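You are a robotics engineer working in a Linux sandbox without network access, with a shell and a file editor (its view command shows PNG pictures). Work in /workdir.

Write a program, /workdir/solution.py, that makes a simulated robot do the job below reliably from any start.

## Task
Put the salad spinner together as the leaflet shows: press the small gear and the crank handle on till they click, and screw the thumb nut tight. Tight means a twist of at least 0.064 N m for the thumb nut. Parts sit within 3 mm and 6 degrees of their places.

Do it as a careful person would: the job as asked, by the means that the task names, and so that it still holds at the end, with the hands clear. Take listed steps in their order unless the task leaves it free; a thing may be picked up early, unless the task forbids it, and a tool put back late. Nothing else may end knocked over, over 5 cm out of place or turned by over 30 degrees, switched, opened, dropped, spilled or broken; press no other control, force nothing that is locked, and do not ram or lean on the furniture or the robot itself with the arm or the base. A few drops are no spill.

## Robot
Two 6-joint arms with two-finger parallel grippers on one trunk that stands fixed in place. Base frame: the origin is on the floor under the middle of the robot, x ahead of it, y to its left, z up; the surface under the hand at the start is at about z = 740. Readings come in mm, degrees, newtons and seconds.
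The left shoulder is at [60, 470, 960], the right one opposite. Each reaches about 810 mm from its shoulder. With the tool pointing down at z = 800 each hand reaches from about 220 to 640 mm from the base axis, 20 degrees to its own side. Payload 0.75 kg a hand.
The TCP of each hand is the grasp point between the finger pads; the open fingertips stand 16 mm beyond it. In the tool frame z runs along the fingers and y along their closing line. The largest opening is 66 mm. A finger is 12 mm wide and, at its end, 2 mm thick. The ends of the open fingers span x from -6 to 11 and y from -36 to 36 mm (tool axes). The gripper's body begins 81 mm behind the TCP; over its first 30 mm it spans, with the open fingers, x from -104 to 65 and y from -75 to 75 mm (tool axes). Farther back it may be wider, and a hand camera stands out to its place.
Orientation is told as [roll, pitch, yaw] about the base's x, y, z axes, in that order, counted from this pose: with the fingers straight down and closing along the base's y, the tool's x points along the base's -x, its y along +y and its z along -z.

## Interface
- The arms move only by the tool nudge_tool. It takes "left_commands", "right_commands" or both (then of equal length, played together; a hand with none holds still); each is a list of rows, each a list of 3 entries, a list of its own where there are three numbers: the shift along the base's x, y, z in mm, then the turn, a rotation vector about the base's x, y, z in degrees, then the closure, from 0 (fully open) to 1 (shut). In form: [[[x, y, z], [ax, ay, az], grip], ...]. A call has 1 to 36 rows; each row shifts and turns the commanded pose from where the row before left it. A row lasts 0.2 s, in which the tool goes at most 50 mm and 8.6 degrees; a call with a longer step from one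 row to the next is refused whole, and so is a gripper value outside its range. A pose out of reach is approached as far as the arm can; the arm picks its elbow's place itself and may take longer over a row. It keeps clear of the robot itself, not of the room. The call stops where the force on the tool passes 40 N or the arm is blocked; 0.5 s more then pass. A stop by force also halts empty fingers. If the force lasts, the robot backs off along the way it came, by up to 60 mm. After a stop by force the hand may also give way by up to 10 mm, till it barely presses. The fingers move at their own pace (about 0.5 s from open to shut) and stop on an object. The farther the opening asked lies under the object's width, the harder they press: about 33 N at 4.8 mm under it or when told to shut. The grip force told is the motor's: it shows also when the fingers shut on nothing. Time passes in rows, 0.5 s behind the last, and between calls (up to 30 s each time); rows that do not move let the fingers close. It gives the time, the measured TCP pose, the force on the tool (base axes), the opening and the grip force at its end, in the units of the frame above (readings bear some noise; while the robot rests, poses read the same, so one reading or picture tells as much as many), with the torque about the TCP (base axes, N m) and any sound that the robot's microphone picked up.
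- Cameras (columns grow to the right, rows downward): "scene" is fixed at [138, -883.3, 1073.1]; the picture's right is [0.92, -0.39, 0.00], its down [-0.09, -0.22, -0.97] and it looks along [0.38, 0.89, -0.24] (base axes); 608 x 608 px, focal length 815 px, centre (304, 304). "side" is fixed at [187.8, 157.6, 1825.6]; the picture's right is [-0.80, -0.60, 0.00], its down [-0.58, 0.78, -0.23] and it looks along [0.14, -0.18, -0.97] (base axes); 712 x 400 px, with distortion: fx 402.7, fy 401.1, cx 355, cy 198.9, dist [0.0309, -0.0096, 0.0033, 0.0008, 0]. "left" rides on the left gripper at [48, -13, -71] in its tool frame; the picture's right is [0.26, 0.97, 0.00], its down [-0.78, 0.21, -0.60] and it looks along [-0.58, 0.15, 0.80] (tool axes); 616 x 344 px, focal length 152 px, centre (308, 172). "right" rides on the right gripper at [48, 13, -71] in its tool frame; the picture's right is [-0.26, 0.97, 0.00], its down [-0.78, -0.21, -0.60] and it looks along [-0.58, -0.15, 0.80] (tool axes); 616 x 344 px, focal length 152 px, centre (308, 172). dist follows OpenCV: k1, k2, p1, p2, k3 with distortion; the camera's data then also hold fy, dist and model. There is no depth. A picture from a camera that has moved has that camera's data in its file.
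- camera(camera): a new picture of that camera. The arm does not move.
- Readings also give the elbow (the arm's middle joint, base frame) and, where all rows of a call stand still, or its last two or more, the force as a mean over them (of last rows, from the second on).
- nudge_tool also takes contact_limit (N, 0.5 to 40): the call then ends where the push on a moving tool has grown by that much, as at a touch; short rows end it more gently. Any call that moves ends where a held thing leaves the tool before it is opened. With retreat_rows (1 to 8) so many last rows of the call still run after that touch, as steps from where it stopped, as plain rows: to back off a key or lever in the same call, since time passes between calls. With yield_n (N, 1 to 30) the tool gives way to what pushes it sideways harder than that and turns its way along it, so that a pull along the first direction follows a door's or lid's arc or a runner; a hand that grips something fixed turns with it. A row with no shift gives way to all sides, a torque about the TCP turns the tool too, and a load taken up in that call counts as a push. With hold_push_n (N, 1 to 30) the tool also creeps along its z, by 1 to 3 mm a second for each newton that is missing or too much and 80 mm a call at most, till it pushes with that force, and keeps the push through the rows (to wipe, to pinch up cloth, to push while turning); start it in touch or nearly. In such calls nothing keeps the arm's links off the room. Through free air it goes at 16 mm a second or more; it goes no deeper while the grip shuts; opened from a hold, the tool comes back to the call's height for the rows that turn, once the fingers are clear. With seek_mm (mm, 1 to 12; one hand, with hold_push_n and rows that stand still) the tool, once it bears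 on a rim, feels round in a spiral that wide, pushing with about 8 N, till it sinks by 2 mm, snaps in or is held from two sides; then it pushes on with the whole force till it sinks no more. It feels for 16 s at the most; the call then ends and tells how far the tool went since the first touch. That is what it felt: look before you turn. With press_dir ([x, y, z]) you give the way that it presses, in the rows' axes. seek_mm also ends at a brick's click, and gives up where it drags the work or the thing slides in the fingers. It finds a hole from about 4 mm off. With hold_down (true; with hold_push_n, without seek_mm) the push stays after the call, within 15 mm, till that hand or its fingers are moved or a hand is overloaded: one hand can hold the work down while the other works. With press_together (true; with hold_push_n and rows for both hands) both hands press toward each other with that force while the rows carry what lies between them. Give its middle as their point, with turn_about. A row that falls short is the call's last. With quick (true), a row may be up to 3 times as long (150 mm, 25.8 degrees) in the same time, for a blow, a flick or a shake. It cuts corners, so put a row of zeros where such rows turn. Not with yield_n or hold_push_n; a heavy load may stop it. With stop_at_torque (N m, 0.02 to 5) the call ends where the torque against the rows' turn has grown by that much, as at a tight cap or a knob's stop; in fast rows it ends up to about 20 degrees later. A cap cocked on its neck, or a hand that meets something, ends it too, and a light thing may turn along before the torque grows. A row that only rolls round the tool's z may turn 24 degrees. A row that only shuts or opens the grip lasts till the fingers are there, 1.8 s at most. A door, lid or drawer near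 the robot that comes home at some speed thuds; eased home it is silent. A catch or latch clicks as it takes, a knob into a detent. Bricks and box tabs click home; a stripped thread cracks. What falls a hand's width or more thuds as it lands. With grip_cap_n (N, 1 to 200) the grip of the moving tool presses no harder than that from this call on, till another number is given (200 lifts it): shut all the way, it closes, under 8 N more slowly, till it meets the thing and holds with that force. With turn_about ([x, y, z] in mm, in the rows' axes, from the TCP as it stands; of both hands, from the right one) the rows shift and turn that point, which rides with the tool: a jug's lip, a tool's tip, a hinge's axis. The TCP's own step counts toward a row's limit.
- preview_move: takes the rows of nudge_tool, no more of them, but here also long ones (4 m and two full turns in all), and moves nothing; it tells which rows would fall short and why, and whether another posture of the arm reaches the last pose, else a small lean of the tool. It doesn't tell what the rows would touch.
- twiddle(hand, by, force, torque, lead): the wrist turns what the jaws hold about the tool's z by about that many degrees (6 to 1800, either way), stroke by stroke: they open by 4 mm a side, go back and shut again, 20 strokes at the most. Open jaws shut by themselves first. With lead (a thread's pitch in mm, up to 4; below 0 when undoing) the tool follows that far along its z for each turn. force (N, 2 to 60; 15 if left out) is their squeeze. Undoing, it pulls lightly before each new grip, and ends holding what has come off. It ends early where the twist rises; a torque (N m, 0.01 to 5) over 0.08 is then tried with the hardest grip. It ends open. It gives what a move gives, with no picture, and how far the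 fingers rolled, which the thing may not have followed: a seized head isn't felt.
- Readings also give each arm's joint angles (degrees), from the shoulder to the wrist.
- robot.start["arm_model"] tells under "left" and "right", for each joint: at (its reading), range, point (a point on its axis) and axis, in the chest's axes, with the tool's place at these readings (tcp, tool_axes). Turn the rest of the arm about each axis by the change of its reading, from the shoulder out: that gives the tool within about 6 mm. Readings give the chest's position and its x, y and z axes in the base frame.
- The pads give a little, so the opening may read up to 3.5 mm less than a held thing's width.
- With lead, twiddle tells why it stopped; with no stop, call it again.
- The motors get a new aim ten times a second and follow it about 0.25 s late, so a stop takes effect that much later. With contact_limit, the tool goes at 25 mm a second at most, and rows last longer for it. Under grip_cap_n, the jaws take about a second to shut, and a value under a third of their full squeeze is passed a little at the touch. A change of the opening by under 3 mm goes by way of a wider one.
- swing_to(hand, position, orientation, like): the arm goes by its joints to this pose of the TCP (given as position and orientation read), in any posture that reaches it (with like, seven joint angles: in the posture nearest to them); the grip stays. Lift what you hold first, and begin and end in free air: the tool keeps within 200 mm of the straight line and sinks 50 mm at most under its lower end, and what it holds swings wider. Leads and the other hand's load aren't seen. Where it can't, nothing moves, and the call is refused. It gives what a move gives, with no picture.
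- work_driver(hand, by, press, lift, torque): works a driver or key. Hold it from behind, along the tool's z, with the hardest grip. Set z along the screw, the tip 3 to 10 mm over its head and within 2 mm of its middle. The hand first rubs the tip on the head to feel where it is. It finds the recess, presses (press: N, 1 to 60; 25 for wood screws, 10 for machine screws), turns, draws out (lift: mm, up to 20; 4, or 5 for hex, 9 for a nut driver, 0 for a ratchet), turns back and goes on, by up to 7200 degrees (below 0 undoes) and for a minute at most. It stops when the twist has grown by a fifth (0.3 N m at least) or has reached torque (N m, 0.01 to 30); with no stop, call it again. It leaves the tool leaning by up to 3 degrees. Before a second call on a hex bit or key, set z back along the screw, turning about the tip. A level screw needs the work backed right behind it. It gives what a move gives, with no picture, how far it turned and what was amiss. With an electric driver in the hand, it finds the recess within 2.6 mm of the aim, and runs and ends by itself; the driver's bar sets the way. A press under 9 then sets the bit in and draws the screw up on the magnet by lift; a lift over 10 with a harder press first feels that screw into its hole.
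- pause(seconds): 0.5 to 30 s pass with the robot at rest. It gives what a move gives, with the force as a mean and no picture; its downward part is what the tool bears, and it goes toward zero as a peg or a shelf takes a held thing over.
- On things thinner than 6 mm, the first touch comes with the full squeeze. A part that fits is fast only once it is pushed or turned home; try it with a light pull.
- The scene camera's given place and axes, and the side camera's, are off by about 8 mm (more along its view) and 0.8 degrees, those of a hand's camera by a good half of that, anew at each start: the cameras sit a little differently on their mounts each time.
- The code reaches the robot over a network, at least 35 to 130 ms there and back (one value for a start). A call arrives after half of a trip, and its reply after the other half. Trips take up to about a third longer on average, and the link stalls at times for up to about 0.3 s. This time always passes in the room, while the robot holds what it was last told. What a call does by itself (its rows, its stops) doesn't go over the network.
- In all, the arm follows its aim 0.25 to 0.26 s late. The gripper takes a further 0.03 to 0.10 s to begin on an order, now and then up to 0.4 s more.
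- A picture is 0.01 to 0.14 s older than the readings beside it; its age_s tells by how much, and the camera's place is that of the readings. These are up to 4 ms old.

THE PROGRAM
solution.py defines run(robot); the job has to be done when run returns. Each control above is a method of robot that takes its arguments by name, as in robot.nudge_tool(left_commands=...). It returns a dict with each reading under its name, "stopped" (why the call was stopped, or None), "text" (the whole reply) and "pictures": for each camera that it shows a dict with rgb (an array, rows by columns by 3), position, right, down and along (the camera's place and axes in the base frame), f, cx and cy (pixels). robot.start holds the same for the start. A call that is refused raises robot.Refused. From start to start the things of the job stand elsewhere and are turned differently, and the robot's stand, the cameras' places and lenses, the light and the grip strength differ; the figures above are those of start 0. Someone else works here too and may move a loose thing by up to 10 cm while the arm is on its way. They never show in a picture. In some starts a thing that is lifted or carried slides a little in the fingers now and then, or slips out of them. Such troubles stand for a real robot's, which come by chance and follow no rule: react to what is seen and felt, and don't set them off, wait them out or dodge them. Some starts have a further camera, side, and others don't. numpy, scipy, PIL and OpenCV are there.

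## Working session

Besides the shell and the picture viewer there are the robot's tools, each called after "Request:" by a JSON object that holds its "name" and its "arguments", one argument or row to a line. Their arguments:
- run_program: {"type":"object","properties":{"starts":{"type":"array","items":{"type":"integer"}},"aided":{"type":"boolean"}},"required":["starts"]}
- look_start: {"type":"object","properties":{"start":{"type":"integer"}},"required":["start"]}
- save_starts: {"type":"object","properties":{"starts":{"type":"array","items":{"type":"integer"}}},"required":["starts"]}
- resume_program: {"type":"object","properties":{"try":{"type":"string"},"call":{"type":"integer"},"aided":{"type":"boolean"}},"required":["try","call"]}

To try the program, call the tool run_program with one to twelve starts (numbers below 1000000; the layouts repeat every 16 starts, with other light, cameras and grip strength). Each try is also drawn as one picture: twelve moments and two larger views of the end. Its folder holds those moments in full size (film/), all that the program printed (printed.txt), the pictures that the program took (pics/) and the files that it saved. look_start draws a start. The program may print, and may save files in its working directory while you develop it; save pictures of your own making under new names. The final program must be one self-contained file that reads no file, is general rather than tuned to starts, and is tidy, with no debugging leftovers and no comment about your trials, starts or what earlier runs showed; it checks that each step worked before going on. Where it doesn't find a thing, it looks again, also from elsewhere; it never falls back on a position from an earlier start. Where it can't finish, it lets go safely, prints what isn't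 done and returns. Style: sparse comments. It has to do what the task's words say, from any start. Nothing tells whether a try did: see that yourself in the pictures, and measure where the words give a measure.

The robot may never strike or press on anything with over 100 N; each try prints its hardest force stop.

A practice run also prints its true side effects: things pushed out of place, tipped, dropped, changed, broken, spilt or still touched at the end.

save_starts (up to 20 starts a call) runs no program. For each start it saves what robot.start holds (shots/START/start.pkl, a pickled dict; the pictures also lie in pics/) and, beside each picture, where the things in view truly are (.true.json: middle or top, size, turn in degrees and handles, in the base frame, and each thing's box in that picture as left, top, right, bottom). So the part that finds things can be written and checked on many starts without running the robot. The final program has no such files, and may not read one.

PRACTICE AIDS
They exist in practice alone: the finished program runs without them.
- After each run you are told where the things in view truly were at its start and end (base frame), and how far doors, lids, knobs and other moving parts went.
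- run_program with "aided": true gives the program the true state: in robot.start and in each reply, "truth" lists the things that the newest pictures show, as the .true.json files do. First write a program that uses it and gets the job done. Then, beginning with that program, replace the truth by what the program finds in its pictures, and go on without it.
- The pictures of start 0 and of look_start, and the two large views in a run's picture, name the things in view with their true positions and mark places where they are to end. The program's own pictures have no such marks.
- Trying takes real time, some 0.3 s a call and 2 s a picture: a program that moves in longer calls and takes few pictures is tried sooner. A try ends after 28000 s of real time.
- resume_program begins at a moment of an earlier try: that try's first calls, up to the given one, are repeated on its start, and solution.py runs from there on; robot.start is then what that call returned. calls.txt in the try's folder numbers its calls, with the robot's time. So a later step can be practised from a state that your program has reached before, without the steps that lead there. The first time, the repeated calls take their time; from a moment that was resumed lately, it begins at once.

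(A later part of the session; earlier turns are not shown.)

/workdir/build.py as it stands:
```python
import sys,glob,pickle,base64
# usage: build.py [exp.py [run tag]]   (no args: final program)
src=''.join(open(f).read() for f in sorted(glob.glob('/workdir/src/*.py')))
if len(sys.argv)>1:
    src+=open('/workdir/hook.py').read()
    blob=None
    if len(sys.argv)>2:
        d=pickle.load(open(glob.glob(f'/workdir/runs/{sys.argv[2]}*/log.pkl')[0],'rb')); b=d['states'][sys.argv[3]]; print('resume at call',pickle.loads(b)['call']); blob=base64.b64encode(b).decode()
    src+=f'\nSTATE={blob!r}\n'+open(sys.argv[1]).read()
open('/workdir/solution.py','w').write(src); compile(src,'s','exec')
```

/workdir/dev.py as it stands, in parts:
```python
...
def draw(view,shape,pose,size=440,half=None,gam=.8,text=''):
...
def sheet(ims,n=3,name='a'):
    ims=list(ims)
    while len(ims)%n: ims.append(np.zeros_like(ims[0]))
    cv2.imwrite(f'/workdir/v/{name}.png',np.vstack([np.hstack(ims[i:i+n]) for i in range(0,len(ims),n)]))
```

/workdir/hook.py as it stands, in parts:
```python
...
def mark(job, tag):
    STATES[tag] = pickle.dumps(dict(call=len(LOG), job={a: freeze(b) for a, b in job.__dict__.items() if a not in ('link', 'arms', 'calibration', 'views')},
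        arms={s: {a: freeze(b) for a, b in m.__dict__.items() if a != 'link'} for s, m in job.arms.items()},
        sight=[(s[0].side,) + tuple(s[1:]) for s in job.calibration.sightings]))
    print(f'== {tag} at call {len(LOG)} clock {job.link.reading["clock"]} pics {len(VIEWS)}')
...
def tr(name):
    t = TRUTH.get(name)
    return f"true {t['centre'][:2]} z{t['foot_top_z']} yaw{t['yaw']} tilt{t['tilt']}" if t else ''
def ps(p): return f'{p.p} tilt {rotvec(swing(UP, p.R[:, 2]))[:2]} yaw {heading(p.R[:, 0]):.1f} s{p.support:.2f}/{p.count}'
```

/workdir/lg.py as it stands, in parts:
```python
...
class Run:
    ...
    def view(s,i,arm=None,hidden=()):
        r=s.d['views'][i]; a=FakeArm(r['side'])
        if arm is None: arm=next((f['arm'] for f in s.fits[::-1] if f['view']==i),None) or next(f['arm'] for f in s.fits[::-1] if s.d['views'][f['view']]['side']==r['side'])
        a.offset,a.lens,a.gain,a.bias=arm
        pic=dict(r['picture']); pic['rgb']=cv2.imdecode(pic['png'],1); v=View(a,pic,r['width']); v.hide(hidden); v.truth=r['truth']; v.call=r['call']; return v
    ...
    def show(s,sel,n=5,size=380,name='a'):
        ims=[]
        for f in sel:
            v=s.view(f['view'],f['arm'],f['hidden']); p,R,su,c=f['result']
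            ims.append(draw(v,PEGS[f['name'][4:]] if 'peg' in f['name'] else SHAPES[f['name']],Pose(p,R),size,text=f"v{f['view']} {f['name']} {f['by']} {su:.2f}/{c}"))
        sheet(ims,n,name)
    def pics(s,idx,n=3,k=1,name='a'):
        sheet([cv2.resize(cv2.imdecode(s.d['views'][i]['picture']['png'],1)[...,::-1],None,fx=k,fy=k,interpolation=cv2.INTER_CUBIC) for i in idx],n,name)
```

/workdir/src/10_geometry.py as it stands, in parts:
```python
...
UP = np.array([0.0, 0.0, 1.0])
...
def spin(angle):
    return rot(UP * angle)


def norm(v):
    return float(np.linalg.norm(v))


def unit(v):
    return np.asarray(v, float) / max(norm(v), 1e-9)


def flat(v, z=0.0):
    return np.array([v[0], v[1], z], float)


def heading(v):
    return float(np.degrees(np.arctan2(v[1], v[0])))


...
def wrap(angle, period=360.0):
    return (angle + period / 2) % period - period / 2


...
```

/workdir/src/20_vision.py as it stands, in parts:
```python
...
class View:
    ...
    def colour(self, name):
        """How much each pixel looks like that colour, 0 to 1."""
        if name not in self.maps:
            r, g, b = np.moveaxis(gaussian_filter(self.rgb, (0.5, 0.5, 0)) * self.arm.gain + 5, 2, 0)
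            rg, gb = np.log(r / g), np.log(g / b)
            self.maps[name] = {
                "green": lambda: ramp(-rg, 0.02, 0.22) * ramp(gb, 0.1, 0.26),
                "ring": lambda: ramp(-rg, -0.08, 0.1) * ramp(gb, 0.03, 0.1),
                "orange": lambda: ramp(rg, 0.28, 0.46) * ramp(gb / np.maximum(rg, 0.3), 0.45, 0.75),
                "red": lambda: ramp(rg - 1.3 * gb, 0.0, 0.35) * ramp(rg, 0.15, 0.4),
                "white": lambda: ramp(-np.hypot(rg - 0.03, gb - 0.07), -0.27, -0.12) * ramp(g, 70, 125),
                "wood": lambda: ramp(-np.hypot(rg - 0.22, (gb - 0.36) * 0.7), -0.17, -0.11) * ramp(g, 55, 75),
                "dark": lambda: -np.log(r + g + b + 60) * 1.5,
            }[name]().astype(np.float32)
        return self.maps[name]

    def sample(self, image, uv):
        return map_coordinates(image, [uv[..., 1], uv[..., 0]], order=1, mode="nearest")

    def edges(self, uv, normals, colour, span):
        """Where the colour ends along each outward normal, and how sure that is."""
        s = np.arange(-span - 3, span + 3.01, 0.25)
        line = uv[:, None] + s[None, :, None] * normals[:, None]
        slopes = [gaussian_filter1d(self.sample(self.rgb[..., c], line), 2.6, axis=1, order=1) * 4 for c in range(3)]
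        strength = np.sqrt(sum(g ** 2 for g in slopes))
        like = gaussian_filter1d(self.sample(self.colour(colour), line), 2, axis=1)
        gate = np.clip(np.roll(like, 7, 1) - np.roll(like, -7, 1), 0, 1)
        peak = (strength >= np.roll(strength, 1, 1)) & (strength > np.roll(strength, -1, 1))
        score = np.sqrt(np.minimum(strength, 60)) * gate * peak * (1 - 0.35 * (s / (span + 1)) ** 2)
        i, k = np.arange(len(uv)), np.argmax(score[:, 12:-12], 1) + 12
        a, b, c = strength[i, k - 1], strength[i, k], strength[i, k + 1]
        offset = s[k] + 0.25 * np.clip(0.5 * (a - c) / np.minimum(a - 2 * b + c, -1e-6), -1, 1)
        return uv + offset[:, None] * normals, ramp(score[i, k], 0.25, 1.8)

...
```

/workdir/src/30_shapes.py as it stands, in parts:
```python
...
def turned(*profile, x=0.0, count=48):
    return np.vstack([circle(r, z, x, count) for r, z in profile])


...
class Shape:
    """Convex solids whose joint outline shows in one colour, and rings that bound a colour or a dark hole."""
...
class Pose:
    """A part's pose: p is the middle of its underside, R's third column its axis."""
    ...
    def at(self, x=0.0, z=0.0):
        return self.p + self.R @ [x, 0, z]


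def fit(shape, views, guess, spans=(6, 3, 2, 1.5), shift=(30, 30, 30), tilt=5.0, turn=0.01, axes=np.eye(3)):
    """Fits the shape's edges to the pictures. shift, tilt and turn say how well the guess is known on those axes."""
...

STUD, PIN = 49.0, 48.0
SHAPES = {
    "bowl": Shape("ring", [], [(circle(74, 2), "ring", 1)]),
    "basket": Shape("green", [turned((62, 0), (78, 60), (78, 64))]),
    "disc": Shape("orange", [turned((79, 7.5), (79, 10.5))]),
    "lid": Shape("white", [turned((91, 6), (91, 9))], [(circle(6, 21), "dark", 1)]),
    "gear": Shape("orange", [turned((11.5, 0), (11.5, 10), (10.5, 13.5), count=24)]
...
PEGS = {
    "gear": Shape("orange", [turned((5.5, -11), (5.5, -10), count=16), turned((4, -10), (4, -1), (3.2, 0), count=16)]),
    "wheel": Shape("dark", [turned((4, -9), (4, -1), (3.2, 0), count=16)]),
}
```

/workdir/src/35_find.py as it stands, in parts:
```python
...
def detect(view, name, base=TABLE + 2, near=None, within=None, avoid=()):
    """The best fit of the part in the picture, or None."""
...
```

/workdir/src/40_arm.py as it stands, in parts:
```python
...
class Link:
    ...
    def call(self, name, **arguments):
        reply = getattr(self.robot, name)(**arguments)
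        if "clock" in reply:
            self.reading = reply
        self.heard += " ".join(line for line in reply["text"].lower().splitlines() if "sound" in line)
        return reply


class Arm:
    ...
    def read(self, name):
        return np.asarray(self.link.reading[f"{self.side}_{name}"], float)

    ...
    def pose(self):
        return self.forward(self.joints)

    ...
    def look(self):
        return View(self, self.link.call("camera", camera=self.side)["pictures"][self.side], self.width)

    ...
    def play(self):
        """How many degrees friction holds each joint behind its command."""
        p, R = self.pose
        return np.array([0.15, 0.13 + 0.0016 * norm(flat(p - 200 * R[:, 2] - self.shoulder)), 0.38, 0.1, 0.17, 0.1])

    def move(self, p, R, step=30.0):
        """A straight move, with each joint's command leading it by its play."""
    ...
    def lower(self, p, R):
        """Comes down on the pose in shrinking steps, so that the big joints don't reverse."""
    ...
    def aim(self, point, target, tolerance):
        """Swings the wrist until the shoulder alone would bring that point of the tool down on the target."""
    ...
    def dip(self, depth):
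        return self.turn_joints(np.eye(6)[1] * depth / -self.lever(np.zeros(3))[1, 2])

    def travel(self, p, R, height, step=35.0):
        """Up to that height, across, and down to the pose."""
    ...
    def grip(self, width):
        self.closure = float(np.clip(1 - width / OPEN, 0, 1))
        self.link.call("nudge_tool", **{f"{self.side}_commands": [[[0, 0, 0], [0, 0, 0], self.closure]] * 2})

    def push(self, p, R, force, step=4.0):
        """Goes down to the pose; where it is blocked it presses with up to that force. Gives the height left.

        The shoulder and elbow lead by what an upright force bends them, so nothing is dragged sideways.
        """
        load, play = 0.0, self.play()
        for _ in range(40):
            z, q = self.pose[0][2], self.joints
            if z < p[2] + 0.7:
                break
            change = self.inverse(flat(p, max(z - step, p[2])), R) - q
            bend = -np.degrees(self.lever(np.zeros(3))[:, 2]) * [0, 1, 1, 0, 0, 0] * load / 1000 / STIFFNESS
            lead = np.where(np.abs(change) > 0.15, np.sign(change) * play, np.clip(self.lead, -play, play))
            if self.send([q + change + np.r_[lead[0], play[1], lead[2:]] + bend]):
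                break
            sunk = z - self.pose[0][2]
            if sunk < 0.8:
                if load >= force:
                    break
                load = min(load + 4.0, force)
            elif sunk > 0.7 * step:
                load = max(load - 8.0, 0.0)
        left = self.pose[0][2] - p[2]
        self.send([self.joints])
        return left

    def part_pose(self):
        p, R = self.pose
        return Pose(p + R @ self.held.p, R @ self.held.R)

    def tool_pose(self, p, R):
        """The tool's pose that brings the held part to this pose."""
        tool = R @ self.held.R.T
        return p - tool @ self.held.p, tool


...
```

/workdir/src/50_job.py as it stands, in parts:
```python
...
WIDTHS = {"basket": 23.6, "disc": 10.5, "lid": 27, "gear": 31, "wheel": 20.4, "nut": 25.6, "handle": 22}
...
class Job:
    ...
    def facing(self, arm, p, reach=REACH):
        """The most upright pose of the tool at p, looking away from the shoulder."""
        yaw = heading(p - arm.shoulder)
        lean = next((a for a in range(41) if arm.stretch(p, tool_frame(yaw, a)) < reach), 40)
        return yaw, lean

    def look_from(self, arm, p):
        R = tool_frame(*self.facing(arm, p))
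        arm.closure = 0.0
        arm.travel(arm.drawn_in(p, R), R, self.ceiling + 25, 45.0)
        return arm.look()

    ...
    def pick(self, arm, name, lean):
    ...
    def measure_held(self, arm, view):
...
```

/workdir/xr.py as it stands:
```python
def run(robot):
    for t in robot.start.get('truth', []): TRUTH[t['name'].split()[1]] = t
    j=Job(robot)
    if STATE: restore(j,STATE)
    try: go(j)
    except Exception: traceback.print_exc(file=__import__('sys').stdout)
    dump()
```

Request:
{"name": "resume_program", "arguments": {
  "try": "014_start4",
  "call": 148,
  "aided": true
}}

```text
start 4: the program ran to its end; ended at 243 s after 44 calls; force stops 0; side effects: none; picture: runs/015_start4/film.png
truly, at the start (base frame, mm): spinner bowl middle [420.0, -29.0, 783.0], turned 83.0 degrees; spinner basket middle [429.0, 288.0, 776.0], turned -89.0 degrees; drive disc middle [584.0, 187.0, 766.0], turned -89.0 degrees; spinner lid middle [552.0, -310.0, 771.0], turned -90.0 degrees; crank wheel middle [372.0, -429.0, 762.0], turned 149.0 degrees; small gear middle [306.0, -170.0, 747.0], turned -55.0 degrees; thumb nut middle [422.0, -301.0, 751.0], turned -22.0 degrees; crank handle middle [334.0, -263.0, 759.0], turned -91.0 degrees; black parts tray middle [490.0, -355.0, 746.0], turned -90.0 degrees; grey parts tray middle [505.0, 240.0, 746.0], turned -89.0 degrees; green napkin middle [497.0, -686.0, 758.0]
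truly, at the end (base frame, mm): spinner bowl middle [384.0, 2.0, 783.0], turned 84.0 degrees; spinner basket middle [383.0, 1.0, 781.0], turned -119.0 degrees; drive disc middle [382.0, 1.0, 829.0], turned -117.0 degrees; spinner lid middle [382.0, 2.0, 847.0], turned -128.0 degrees; crank wheel middle [372.0, -429.0, 762.0], turned 149.0 degrees; small gear middle [382.0, 1.0, 848.0], turned 9.0 degrees; thumb nut middle [422.0, -301.0, 751.0], turned -22.0 degrees; crank handle middle [334.0, -263.0, 759.0], turned -91.0 degrees; grey parts tray middle [505.0, 240.0, 746.0], turned -89.0 degrees; black parts tray middle [490.0, -355.0, 746.0], turned -90.0 degrees; spinner leaflet middle [810.0, -54.0, 873.0], turned -86.0 degrees
.0 s0.73/104 peg [385.11  -2.87 851.8 ] 0.47058823529411764 16
held [ 3.52 -0.46 18.36] [360.51 -34.86 874.27] tilt [ 1.71 -1.45] yaw 68.1 s0.80/67 true [355.0, -31.0] z[874.0, 889.0] yaw9.0 tilt3
   lid [386.88  -5.78 826.1 ] tilt [0.39 0.1 ] yaw -126.0 s0.67/122 peg [386.93  -5.99 857.1 ] 0.0 0
== hover at call 20 clock 221.5 pics 5
low [385.12  -3.46 856.68] tilt [-0.02  0.1 ] yaw 68.5 s0.00/0 true [380.0, 1.0] z[857.0, 871.0] yaw9.0 tilt1
aim [385.56  -1.85 856.27] tilt [ 0.04 -0.54] yaw 68.9 s0.00/0 true [380.0, 2.0] z[857.0, 871.0] yaw9.0 tilt2
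== aimed at call 26 clock 227.3 pics 5
dip [384.98  -4.13 850.12] tilt [-0.79 -0.34] yaw 69.0 s0.00/0 [-5.  -6.4  2.6] true [380.0, 0.0] z[850.0, 865.0] yaw9.0 tilt2
    [386.87  -3.56 846.59] tilt [-0.21 -0.37] yaw 68 [1.9 2.6 2.3] true [382.0, 1.0] z[847.0, 862.0] yaw9.0 tilt2 true [383.0, 1.0] z[
    [386.16  -4.32 841.51] tilt [-0.41 -0.12] yaw 68 [-1.1 -1.7  4.4] true [381.0, 0.0] z[842.0, 856.0] yaw9.0 tilt1 true [382.0, 0.0] z[
   [30] heard: snap
    [387.09  -2.37 840.38] tilt [ 0.09 -0.45] yaw 68 [ 4.7  5.8 12.4] true [382.0, 2.0] z[841.0, 855.0] yaw9.0 tilt1 true [382.0, 1.0] z[
    [387.38  -2.22 840.37] tilt [ 0.23 -0.43] yaw 68 [ 4.6  5.4 11.2] true [382.0, 2.0] z[841.0, 855.0] yaw9.0 tilt1 true [382.0, 1.0] z[
    [387.39  -2.4  840.27] tilt [ 0.31 -0.49] yaw 68 [ 0.4  0.  13.5] true [382.0, 2.0] z[841.0, 855.0] yaw9.0 tilt1 true [382.0, 1.0] z[
    [387.1   -2.77 840.26] tilt [ 0.39 -0.54] yaw 68 [ 2.2  2.7 16. ] true [382.0, 1.0] z[841.0, 855.0] yaw9.0 tilt1 true [382.0, 1.0] z[
    [387.2   -2.67 840.16] tilt [ 0.39 -0.54] yaw 68 [-3.9 -5.4 18.3] true [382.0, 1.0] z[841.0, 855.0] yaw9.0 tilt1 true [382.0, 1.0] z[
    [387.92  -2.75 840.06] tilt [ 0.47 -0.6 ] yaw 68 [ 1.3  1.  23.7] true [383.0, 1.0] z[841.0, 855.0] yaw9.0 tilt0 true [382.0, 1.0] z[
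    [387.8   -2.78 839.96] tilt [ 0.39 -0.54] yaw 68 [ 2.1  1.3 27. ] true [383.0, 1.0] z[841.0, 855.0] yaw9.0 tilt0 true [382.0, 1.0] z[
    [386.23  -5.23 827.63] tilt [-0.68  0.19] yaw 68 [-0.2 -2.1 23. ] true [382.0, 0.0] z[841.0, 855.0] yaw8.0 tilt0 true [382.0, 0.0] z[
    [386.3   -5.41 827.73] tilt [-0.62  0.28] yaw 68 [5.6 8.9 2.9] true [382.0, 0.0] z[841.0, 855.0] yaw8.0 tilt0 true [382.0, 0.0] z[
left -10.190044408672179
[-0.26 -0.52  6.39]
after [387.17  -3.25 839.58] tilt [-0.05 -0.04] yaw 7.8 s0.82/64 true [382.0, 1.0] z[841.0, 855.0] yaw9.0 tilt0 true [382.0, 2.0] z[820.0, 874.0] yaw-128.0 tilt0
== gear at call 44 clock 243.2 pics 7
```

```bash
cd /workdir && head -9 runs/015_start4/printed.txt | cut -c1-200; python3 - <<'E'
from lg import *
r=Run('015')
print([ {k:v for k,v in x[2].items() if k not in('truth','text') and not k.startswith(('left','right','chest'))} for x in r.log[29:30]])
r.pics([1,2,3,4,5,6],2,1.3)
r.show([f for f in r.fits if f['view'] in(1,2,3,4) and f['name']!='lid'],4,400,'b')
E
```

```text
held 30.9 [ 3.49  0.   17.72] [ 308.83 -170.14  764.18] tilt [ 0.19 -0.05] yaw 3.5 s0.00/0 true [306.0, -167.0] z[765.0, 778.0] yaw-55.0 tilt0
held [ 3.8  -0.44 18.26] [383.21  -3.1  887.91] tilt [-4.04  3.7 ] yaw 69.8 s0.89/76 true [378.0, 2.0] z[888.0, 903.0] yaw11.0 tilt1
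   lid [384.98  -1.77 820.85] tilt [ 0.59 -0.16] yaw -126.0 s1.00/152 peg [384.49  -1.89 851.84] 0.8888888888888888 8
held [ 3.55 -0.57 18.77] [393.79   7.53 884.6 ] tilt [ 1.24 -0.76] yaw 69.0 s0.96/80 true [388.0, 11.0] z[884.0, 901.0] yaw10.0 tilt4
   lid [384.98  -2.38 820.58] tilt [ 0.51 -0.08] yaw -126.0 s0.83/119 peg [384.96  -3.17 851.58] 0.5925925925925926 16
held [ 3.46 -0.58 18.69] [400.02  17.87 864.42] tilt [ 1.39 -1.06] yaw 68.8 s0.94/80 true [394.0, 22.0] z[864.0, 880.0] yaw9.0 tilt3
   lid [384.71  -1.87 820.8 ] tilt [0.55 0.04] yaw -126.0 s0.73/104 peg [385.11  -2.87 851.8 ] 0.47058823529411764 16
held [ 3.52 -0.46 18.36] [360.51 -34.86 874.27] tilt [ 1.71 -1.45] yaw 68.1 s0.80/67 true [355.0, -31.0] z[874.0, 889.0] yaw9.0 tilt3
   lid [386.88  -5.78 826.1 ] tilt [0.39 0.1 ] yaw -126.0 s0.67/122 peg [386.93  -5.99 857.1 ] 0.0 0
[{'stopped': None, 'clock': 230.7, 'heard': 'snap'}]
```

View /workdir/v/a.png

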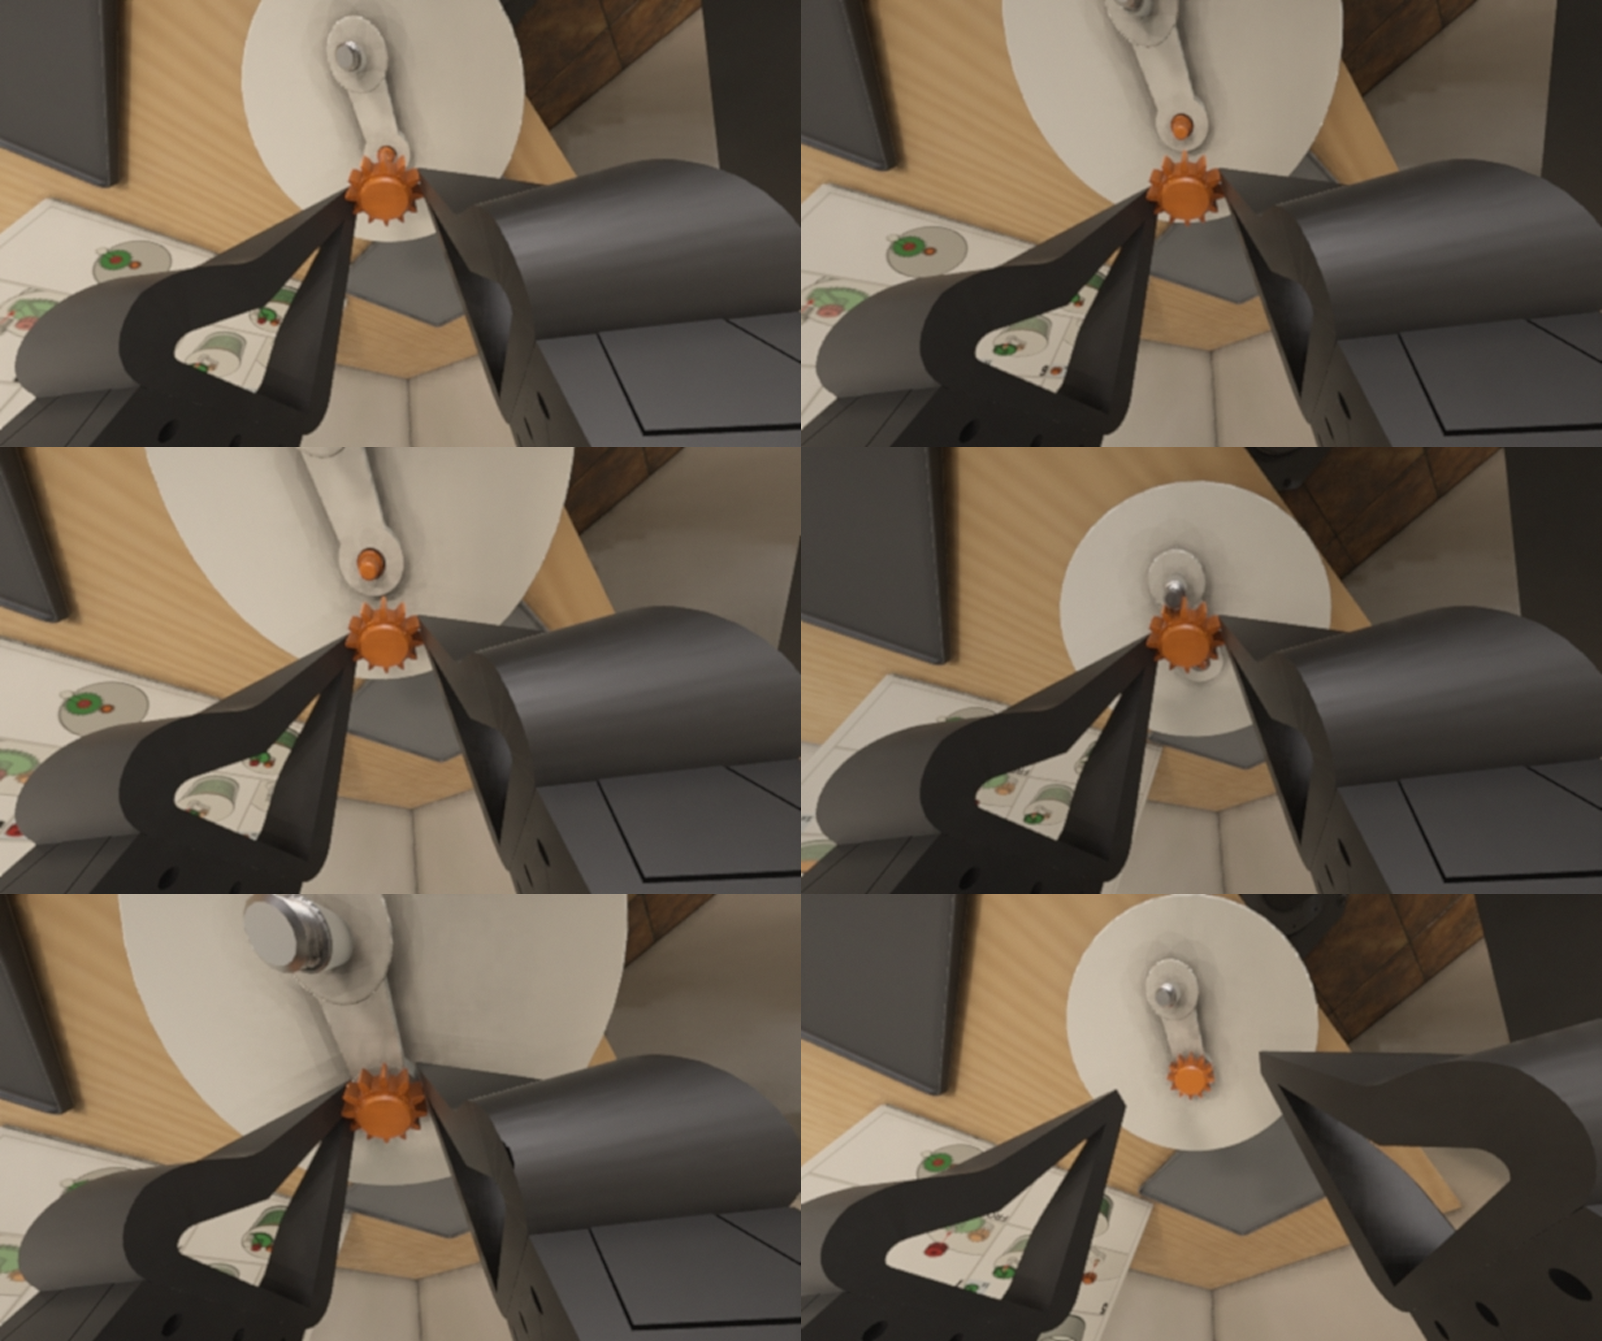

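View /workdir/v/b.png

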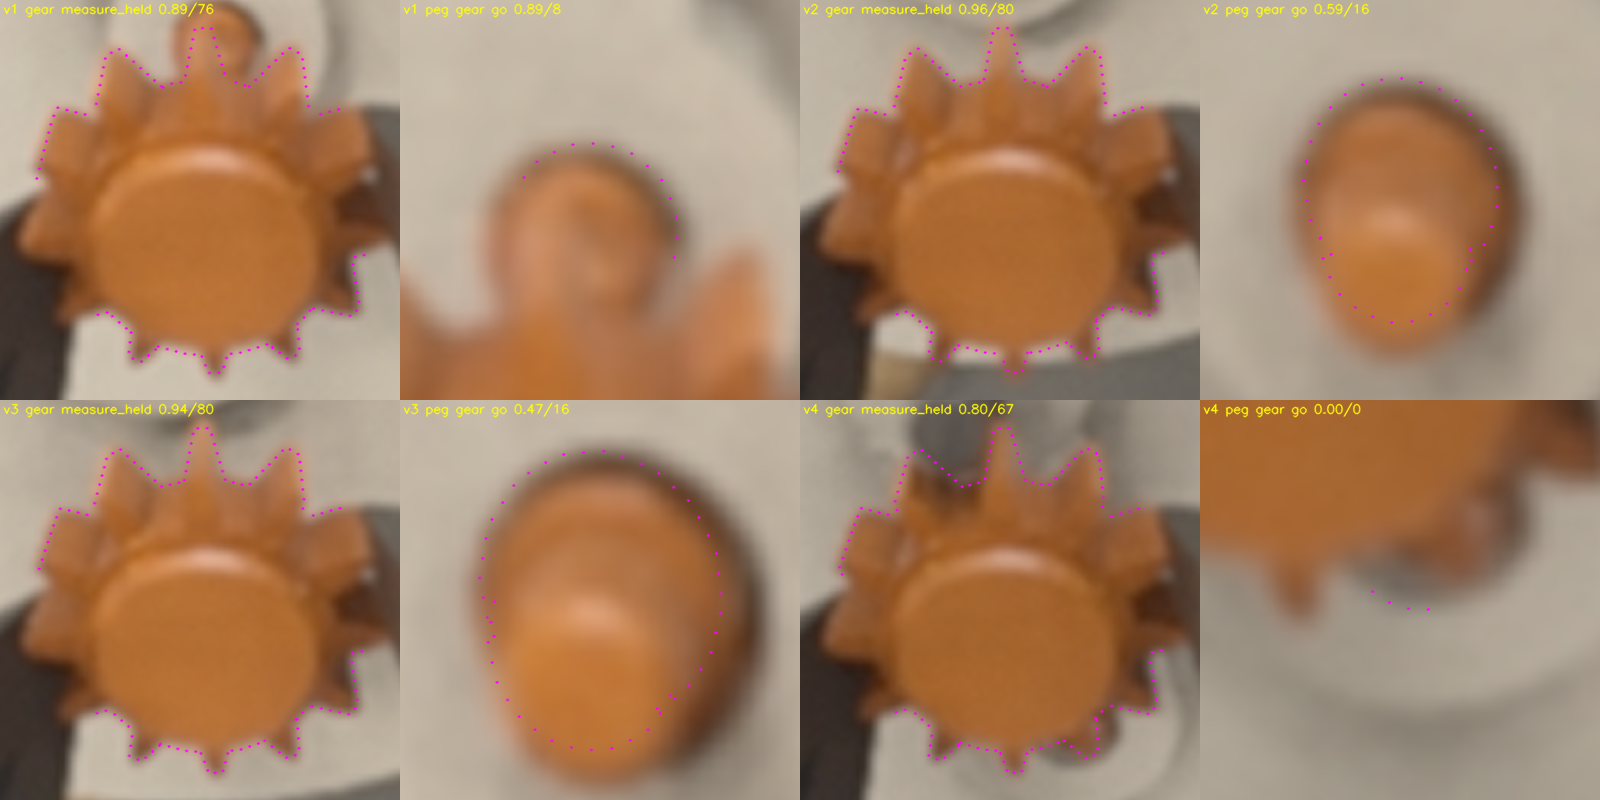

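```bash
cd /workdir
python3 - <<'E'
s=open('src/40_arm.py').read()
s=s.replace('''        self.heard += " ".join(line for line in reply["text"].lower().splitlines() if "sound" in line)
''','''        self.heard += str(reply.get("heard") or "")
''')
s=s.replace('''            sunk = z - self.pose[0][2]
''','''            sunk = z - self.pose[0][2]
            if "snap" in self.link.heard:
                force = 0.0
''').replace('''        load, play = 0.0, self.play()
''','''        load, play, self.link.heard = 0.0, self.play(), ""
''')
open('src/40_arm.py','w').write(s)
s=open('src/20_vision.py').read()
s=s.replace('''                "dark": lambda''','''                "amber": lambda: (r - b) / 90,
                "dark": lambda''')
s=s.replace('''        slopes = [gaussian_filter1d(self.sample(self.rgb[..., c], line), 2.6, axis=1, order=1) * 4 for c in range(3)]
''','''        layers = [90 * self.colour(colour)] if colour == "amber" else np.moveaxis(self.rgb, 2, 0)
        slopes = [gaussian_filter1d(self.sample(layer, line), 2.6, axis=1, order=1) * 4 for layer in layers]
''')
open('src/20_vision.py','w').write(s)
s=open('src/30_shapes.py').read()
s=s.replace('''"gear": Shape("orange", [turned((5.5, -11), (5.5, -10), count=16), turned((4, -10), (4, -1), (3.2, 0), count=16)]),''','''"gear": Shape("amber", [turned((5.2, -10), count=16), turned((4, -10), (4, -1), (3.2, 0), count=16)]),''')
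open('src/30_shapes.py','w').write(s)
E
cat > t18.py <<'E'
from lg import *
r=Run('015'); ims=[]
for i in (2,3):
    f=[f for f in r.fits if f['view']==i and 'peg' in f['name']][-1]; v=r.view(i,None,f['hidden'])
    for sz in (.01,3):
        t=fit(PEGS['gear'],[v],Pose(*f['guess']),(4,2,1.5),(3,3,sz),.01); print(i,f['guess'][0],t.p,t.support); ims.append(draw(v,PEGS['gear'],t,400))
v=r.view(6); l=detect(v,'lid',820,np.array([385,0,820.]),30); print(l.p,heading(l.R[:,0]),l.support)
t=fit(PEGS['wheel'],[v],Pose(l.at(STUD,54)),(4,2,1.5),(3,3,.01),.01); print(t.p,t.support,heading(t.p-l.p),norm(flat(t.p-l.p)));ims.append(draw(v,PEGS['wheel'],t,400))
r=Run('014'); v=r.view(22);l=detect(v,'lid',820,np.array([385,0,820.]),30); print(l.p,heading(l.R[:,0]),l.support)
t=fit(PEGS['wheel'],[v],Pose(l.at(STUD,54)),(4,2,1.5),(3,3,.01),.01); print(t.p,t.support,heading(t.p-l.p),norm(flat(t.p-l.p)));ims.append(draw(v,PEGS['wheel'],t,400))
t=fit(PEGS['gear'],[v],Pose(l.at(0,31)),(4,2,1.5),(3,3,.01),.01); print(t.p,t.support);ims.append(draw(v,PEGS['gear'],t,400))
ims.append(draw(v,SHAPES['lid'],l,400))
sheet(ims,4)
E
python3 t18.py
```

```text
2 [384.93  -2.66 851.58] [385.66  -2.91 851.58] 0.76
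2 [384.93  -2.66 851.58] [385.13  -3.15 853.83] 0.7777777777777778
3 [384.74  -2.17 851.8 ] [385.41  -2.49 851.8 ] 0.6129032258064516
3 [384.74  -2.17 851.8 ] [384.73  -2.54 854.65] 0.875
[385.17  -2.95 820.8 ] -129.99991146467096 0.8354978354978355
[354.01 -41.8  874.9 ] 0.375 -128.7321986404757 49.80443449061817
[385.29  -1.94 820.67] -125.99999782869216 0.893048128342246
[357.14 -42.57 874.34] 0.4838709677419355 -124.71453645529297 49.4294823222641
[386.09  -2.57 851.67] 0.9166666666666666
```

View /workdir/v/a.png

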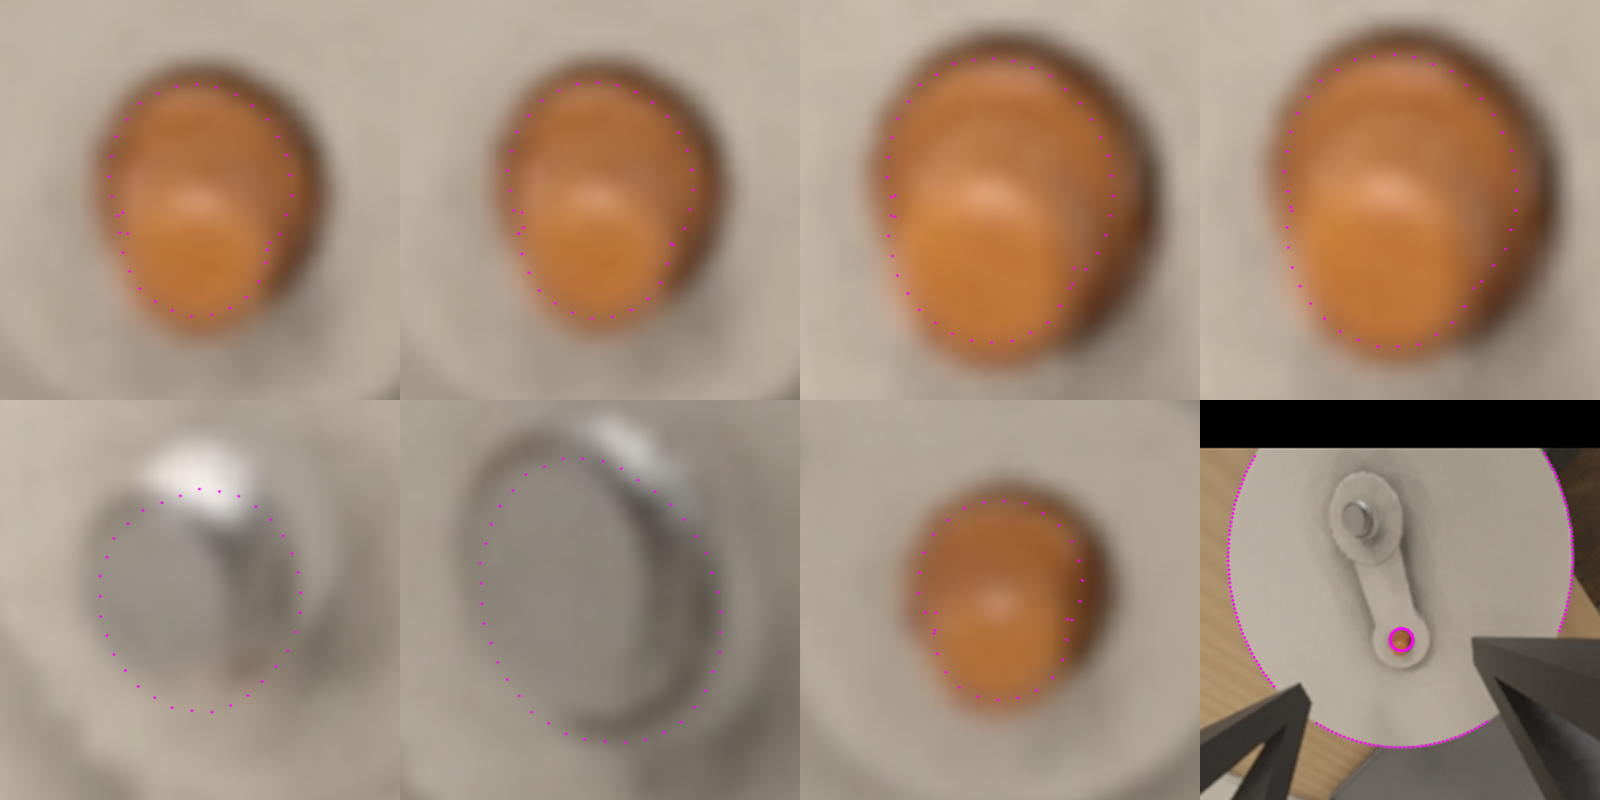

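```bash
cd /workdir && python3 - <<'E'
s=open('src/30_shapes.py').read()
s=s.replace('''[turned((5.2, -10), count=16), turned((4, -10), (4, -1), (3.2, 0), count=16)]),''','''[turned((5.7, -10), count=16), turned((4.5, -10), (4.5, -1), (3.7, 0), count=16)]),''').replace('STUD, PIN = 49.0, 48.0','STUD, PIN = 49.5, 48.0')
open('src/30_shapes.py','w').write(s)
E
cat xr.py - > x7.py <<'E'
def verbose(arm,name):
    _send=arm.send
    def send(path):
        r=_send(path); print('   ',ps(arm.part_pose())[:58],arm.read('ft_force'),tr(name),tr('gear')[5:]); return r
    arm.send=send
def go(j):
    arm=j.arms['right']; lid=j.parts['lid']; name='wheel'; gear=j.parts['gear']
    v=arm.look(); lid=detect(v,'lid',820,lid.p,30)
    stud=fit(PEGS['wheel'],[v],Pose(lid.at(STUD,54)),(4,2,1.5),(2,2,.01),.01).p; j.parts['lid']=lid
    phi=heading(gear.p-stud); alpha=wrap(heading(gear.R[:,0])-phi-180,30); yaw=phi+180+wrap(6-.4*alpha,12); print('stud',stud,phi,alpha,yaw)
    j.pick(arm,name,j.facing(arm,flat(stud,905),570)[1]); print('held',arm.width,arm.held.p,ps(arm.part_pose()),tr(name))
    out=unit(flat(lid.p-arm.shoulder)); side=np.cross(UP,out); Q=spin(yaw)
    for k,(up,far,s) in enumerate(((32,0,0),(25,0,50),(25,0,-50))):
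        p,R=arm.tool_pose(stud+UP*up+out*far+side*s,Q)
        if k: arm.move(p,R,12.)
        else: arm.travel(p,R,p[2],25.)
        v=arm.look(); h=j.measure_held(arm,v); l=fit(SHAPES['lid'],[v],lid,(6,3,2,1.5),(10,10,3),1.5)
        t=fit(PEGS['wheel'],[v],Pose(l.at(STUD,54),l.R),(4,2,1.5),(3,3,.01),.01)
        print('held',arm.held.p,ps(h),tr(name)); print('   lid',ps(l),'peg',t.p,t.support,t.count)
    peg=stud
    arm.move(*arm.tool_pose(peg+UP*25,Q)); arm.lower(*arm.tool_pose(peg+UP*7,Q)); print('low',ps(arm.part_pose()),tr(name))
    arm.aim(arm.held.p,peg,.4); print('aim',ps(arm.part_pose()),tr(name))
    arm.dip(arm.part_pose().p[2]-peg[2]+4); print('dip',ps(arm.part_pose()),arm.read('ft_force'),tr(name))
    verbose(arm,name); print('left',arm.push(*arm.tool_pose(peg-UP*36,Q),8.)); del arm.send
    j.measure_held(arm,arm.look()); print(arm.held.p)
    arm.grip(WIDTHS[name]+14); p,R=arm.pose; arm.holds=None; arm.move(p+UP*45,R,10.)
    v=j.look_from(arm,flat(stud-out*15,j.ceiling+25)); t=detect(v,name,842,stud,40); print('after',ps(t),tr(name),tr('lid'))
    j.parts[name]=wheel=t; mark(j,name)
    name='nut'
    j.pick(arm,name,0); print('held',arm.width,arm.held.p,ps(arm.part_pose()),tr(name))
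    Q=spin(heading(arm.part_pose().R[:,0])+heading(out)-heading(arm.pose[1][:,1])+90); peg=wheel.at(0,32)
    for k,(up,far,s) in enumerate(((30,10,0),(14,25,0))):
        p,R=arm.tool_pose(peg+UP*up+out*far+side*s,Q)
        if k: arm.move(p,R,12.)
        else: arm.travel(p,R,p[2],25.)
        v=arm.look(); h=j.measure_held(arm,v); l=fit(SHAPES['wheel'],[v],wheel,(4,2,1.5),(5,5,2),1.,3.)
        print('held',arm.held.p,ps(h),tr(name)); print('   wheel',ps(l))
    peg=l.at(0,32)
    arm.move(*arm.tool_pose(peg+UP*25,Q)); arm.lower(*arm.tool_pose(peg+UP*7,Q)); print('low',ps(arm.part_pose()),tr(name))
    arm.aim(arm.held.p,peg,.4); print('aim',ps(arm.part_pose()),tr(name))
    arm.dip(arm.part_pose().p[2]-peg[2]+4); print('dip',ps(arm.part_pose()),arm.read('ft_force'),tr(name))
    verbose(arm,name); print('left',arm.push(*arm.tool_pose(peg-UP*10,Q),4.)); del arm.send
    j.measure_held(arm,arm.look()); print(arm.held.p); mark(j,'nut on')
E
python3 build.py x7.py 015 gear; tail -3 runs/015_start4/calls.txt
```

```text
resume at call 44
190 242.4 s nudge_tool
191 243.2 s nudge_tool
192 243.3 s camera
```

Request:
{"name": "resume_program", "arguments": {
  "try": "015_start4",
  "call": 192,
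  "aided": true
}}

```text
start 4: the program ran to its end; ended at 322 s after 74 calls; force stops 0; side effects: sp nut is still touched; picture: runs/016_start4/film.png
truly, at the start (base frame, mm): spinner bowl middle [420.0, -29.0, 783.0], turned 83.0 degrees; spinner basket middle [429.0, 288.0, 776.0], turned -89.0 degrees; drive disc middle [584.0, 187.0, 766.0], turned -89.0 degrees; spinner lid middle [552.0, -310.0, 771.0], turned -90.0 degrees; crank wheel middle [372.0, -429.0, 762.0], turned 149.0 degrees; small gear middle [306.0, -170.0, 747.0], turned -55.0 degrees; thumb nut middle [422.0, -301.0, 751.0], turned -22.0 degrees; crank handle middle [334.0, -263.0, 759.0], turned -91.0 degrees; black parts tray middle [490.0, -355.0, 746.0], turned -90.0 degrees; grey parts tray middle [505.0, 240.0, 746.0], turned -89.0 degrees; green napkin middle [497.0, -686.0, 758.0]
truly, at the end (base frame, mm): spinner bowl middle [383.0, 3.0, 783.0], turned 86.0 degrees; spinner basket middle [383.0, 4.0, 781.0], turned -117.0 degrees; drive disc middle [383.0, 5.0, 829.0], turned -116.0 degrees; spinner lid middle [382.0, 5.0, 847.0], turned -126.0 degrees; crank wheel middle [348.0, -44.0, 859.0], turned -116.0 degrees; small gear middle [383.0, 5.0, 848.0], turned 9.0 degrees; thumb nut middle [353.0, -33.0, 881.0], turned 10.0 degrees; crank handle middle [334.0, -263.0, 759.0], turned -91.0 degrees; grey parts tray middle [505.0, 240.0, 746.0], turned -89.0 degrees; black parts tray middle [490.0, -355.0, 746.0], turned -90.0 degrees
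t3 [384.0, 4.0] z[841.0, 855.0] yaw9.0 tilt0
    [355.44 -43.62 841.91] tilt [-0.26 -0.09] yaw -130.2 s0.00 [ 1.1  1.4 14.4] true [350.0, -45.0] z[840.0, 880.0] yaw-116.0 tilt2 [384.0, 4.0] z[841.0, 855.0] yaw9.0 tilt0
    [355.54 -43.72 841.61] tilt [-0.26 -0.09] yaw -130.2 s0.00 [ 0.9  1.3 18.8] true [350.0, -45.0] z[840.0, 880.0] yaw-116.0 tilt1 [384.0, 4.0] z[841.0, 855.0] yaw9.0 tilt0
    [355.5 -43.7 841.5] tilt [-0.2  -0.01] yaw -130.2 s0.00/0 [-4.  -6.1 20.6] true [350.0, -45.0] z[840.0, 879.0] yaw-116.0 tilt1 [384.0, 4.0] z[841.0, 855.0] yaw9.0 tilt0
    [355.16 -44.16 842.15] tilt [-0.41  0.03] yaw -130.4 s0.00 [-5.9 -9.9 -0.3] true [350.0, -45.0] z[840.0, 880.0] yaw-116.0 tilt1 [384.0, 4.0] z[841.0, 855.0] yaw9.0 tilt0
left 2.4743716952722252
[ 2.69  0.15 24.17]
after [356.32 -39.54 840.41] tilt [0.11 0.18] yaw -116.4 s0.64/161 true [348.0, -44.0] z[841.0, 878.0] yaw-116.0 tilt0 true [382.0, 5.0] z[820.0, 874.0] yaw-126.0 tilt0
== wheel at call 50 clock 296.2 pics 7
held 25.8 [ 0.89  0.   18.43] [ 424.23 -305.35  767.65] tilt [ 0.03 -0.32] yaw 0.1 s0.00/0 true [424.0, -301.0] z[769.0, 783.0] yaw-22.0 tilt0
held [ 1.47  0.12 18.44] [363.05 -30.29 897.22] tilt [-0.59  0.36] yaw 30.7 s0.86/36 true [359.0, -25.0] z[896.0, 911.0] yaw8.0 tilt1
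   wheel [356.47 -39.92 840.73] tilt [0.48 0.39] yaw -116.5 s0.63/182
held [ 1.13  0.05 18.98] [370.27 -18.81 885.86] tilt [-0.11  0.12] yaw 30.7 s0.95/41 true [366.0, -14.0] z[886.0, 900.0] yaw8.0 tilt0
   wheel [355.55 -39.93 842.53] tilt [0.46 0.04] yaw -116.4 s0.63/213
low [355.45 -41.11 882.39] tilt [ 0.06 -0.01] yaw 30.8 s0.00/0 true [352.0, -36.0] z[879.0, 893.0] yaw10.0 tilt0
aim [355.82 -39.33 880.48] tilt [ 0.31 -0.18] yaw 30.8 s0.00/0 true [352.0, -35.0] z[877.0, 891.0] yaw10.0 tilt0
dip [356.44 -37.76 876.97] tilt [ 0.53 -0.2 ] yaw 30.8 s0.00/0 [-1.9 -3.3  9.1] true [353.0, -33.0] z[874.0, 888.0] yaw10.0 tilt0
    [356.44 -37.66 876.97] tilt [ 0.53 -0.2 ] yaw 30.8 s0.00/0 [ 0.   0.  13.7] true [353.0, -33.0] z[874.0, 888.0] yaw10.0 tilt0 [383.0, 5.0] z[841.0, 855.0] yaw9.0 tilt0
    [356.69 -37.46 876.57] tilt [ 0.56 -0.34] yaw 30.8 s0.00/0 [ 2.6  3.2 18.1] true [353.0, -33.0] z[873.0, 888.0] yaw10.0 tilt1 [383.0, 5.0] z[841.0, 855.0] yaw9.0 tilt0
    [356.91 -37.23 876.87] tilt [ 0.64 -0.39] yaw 30.8 s0.00/0 [-4.8 -6.7 -1.6] true [353.0, -33.0] z[874.0, 888.0] yaw10.0 tilt1 [383.0, 5.0] z[841.0, 855.0] yaw9.0 tilt0
left 12.051320048133107
[ 1.1   0.22 21.9 ]
== nut on at call 74 clock 321.6 pics 11
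```

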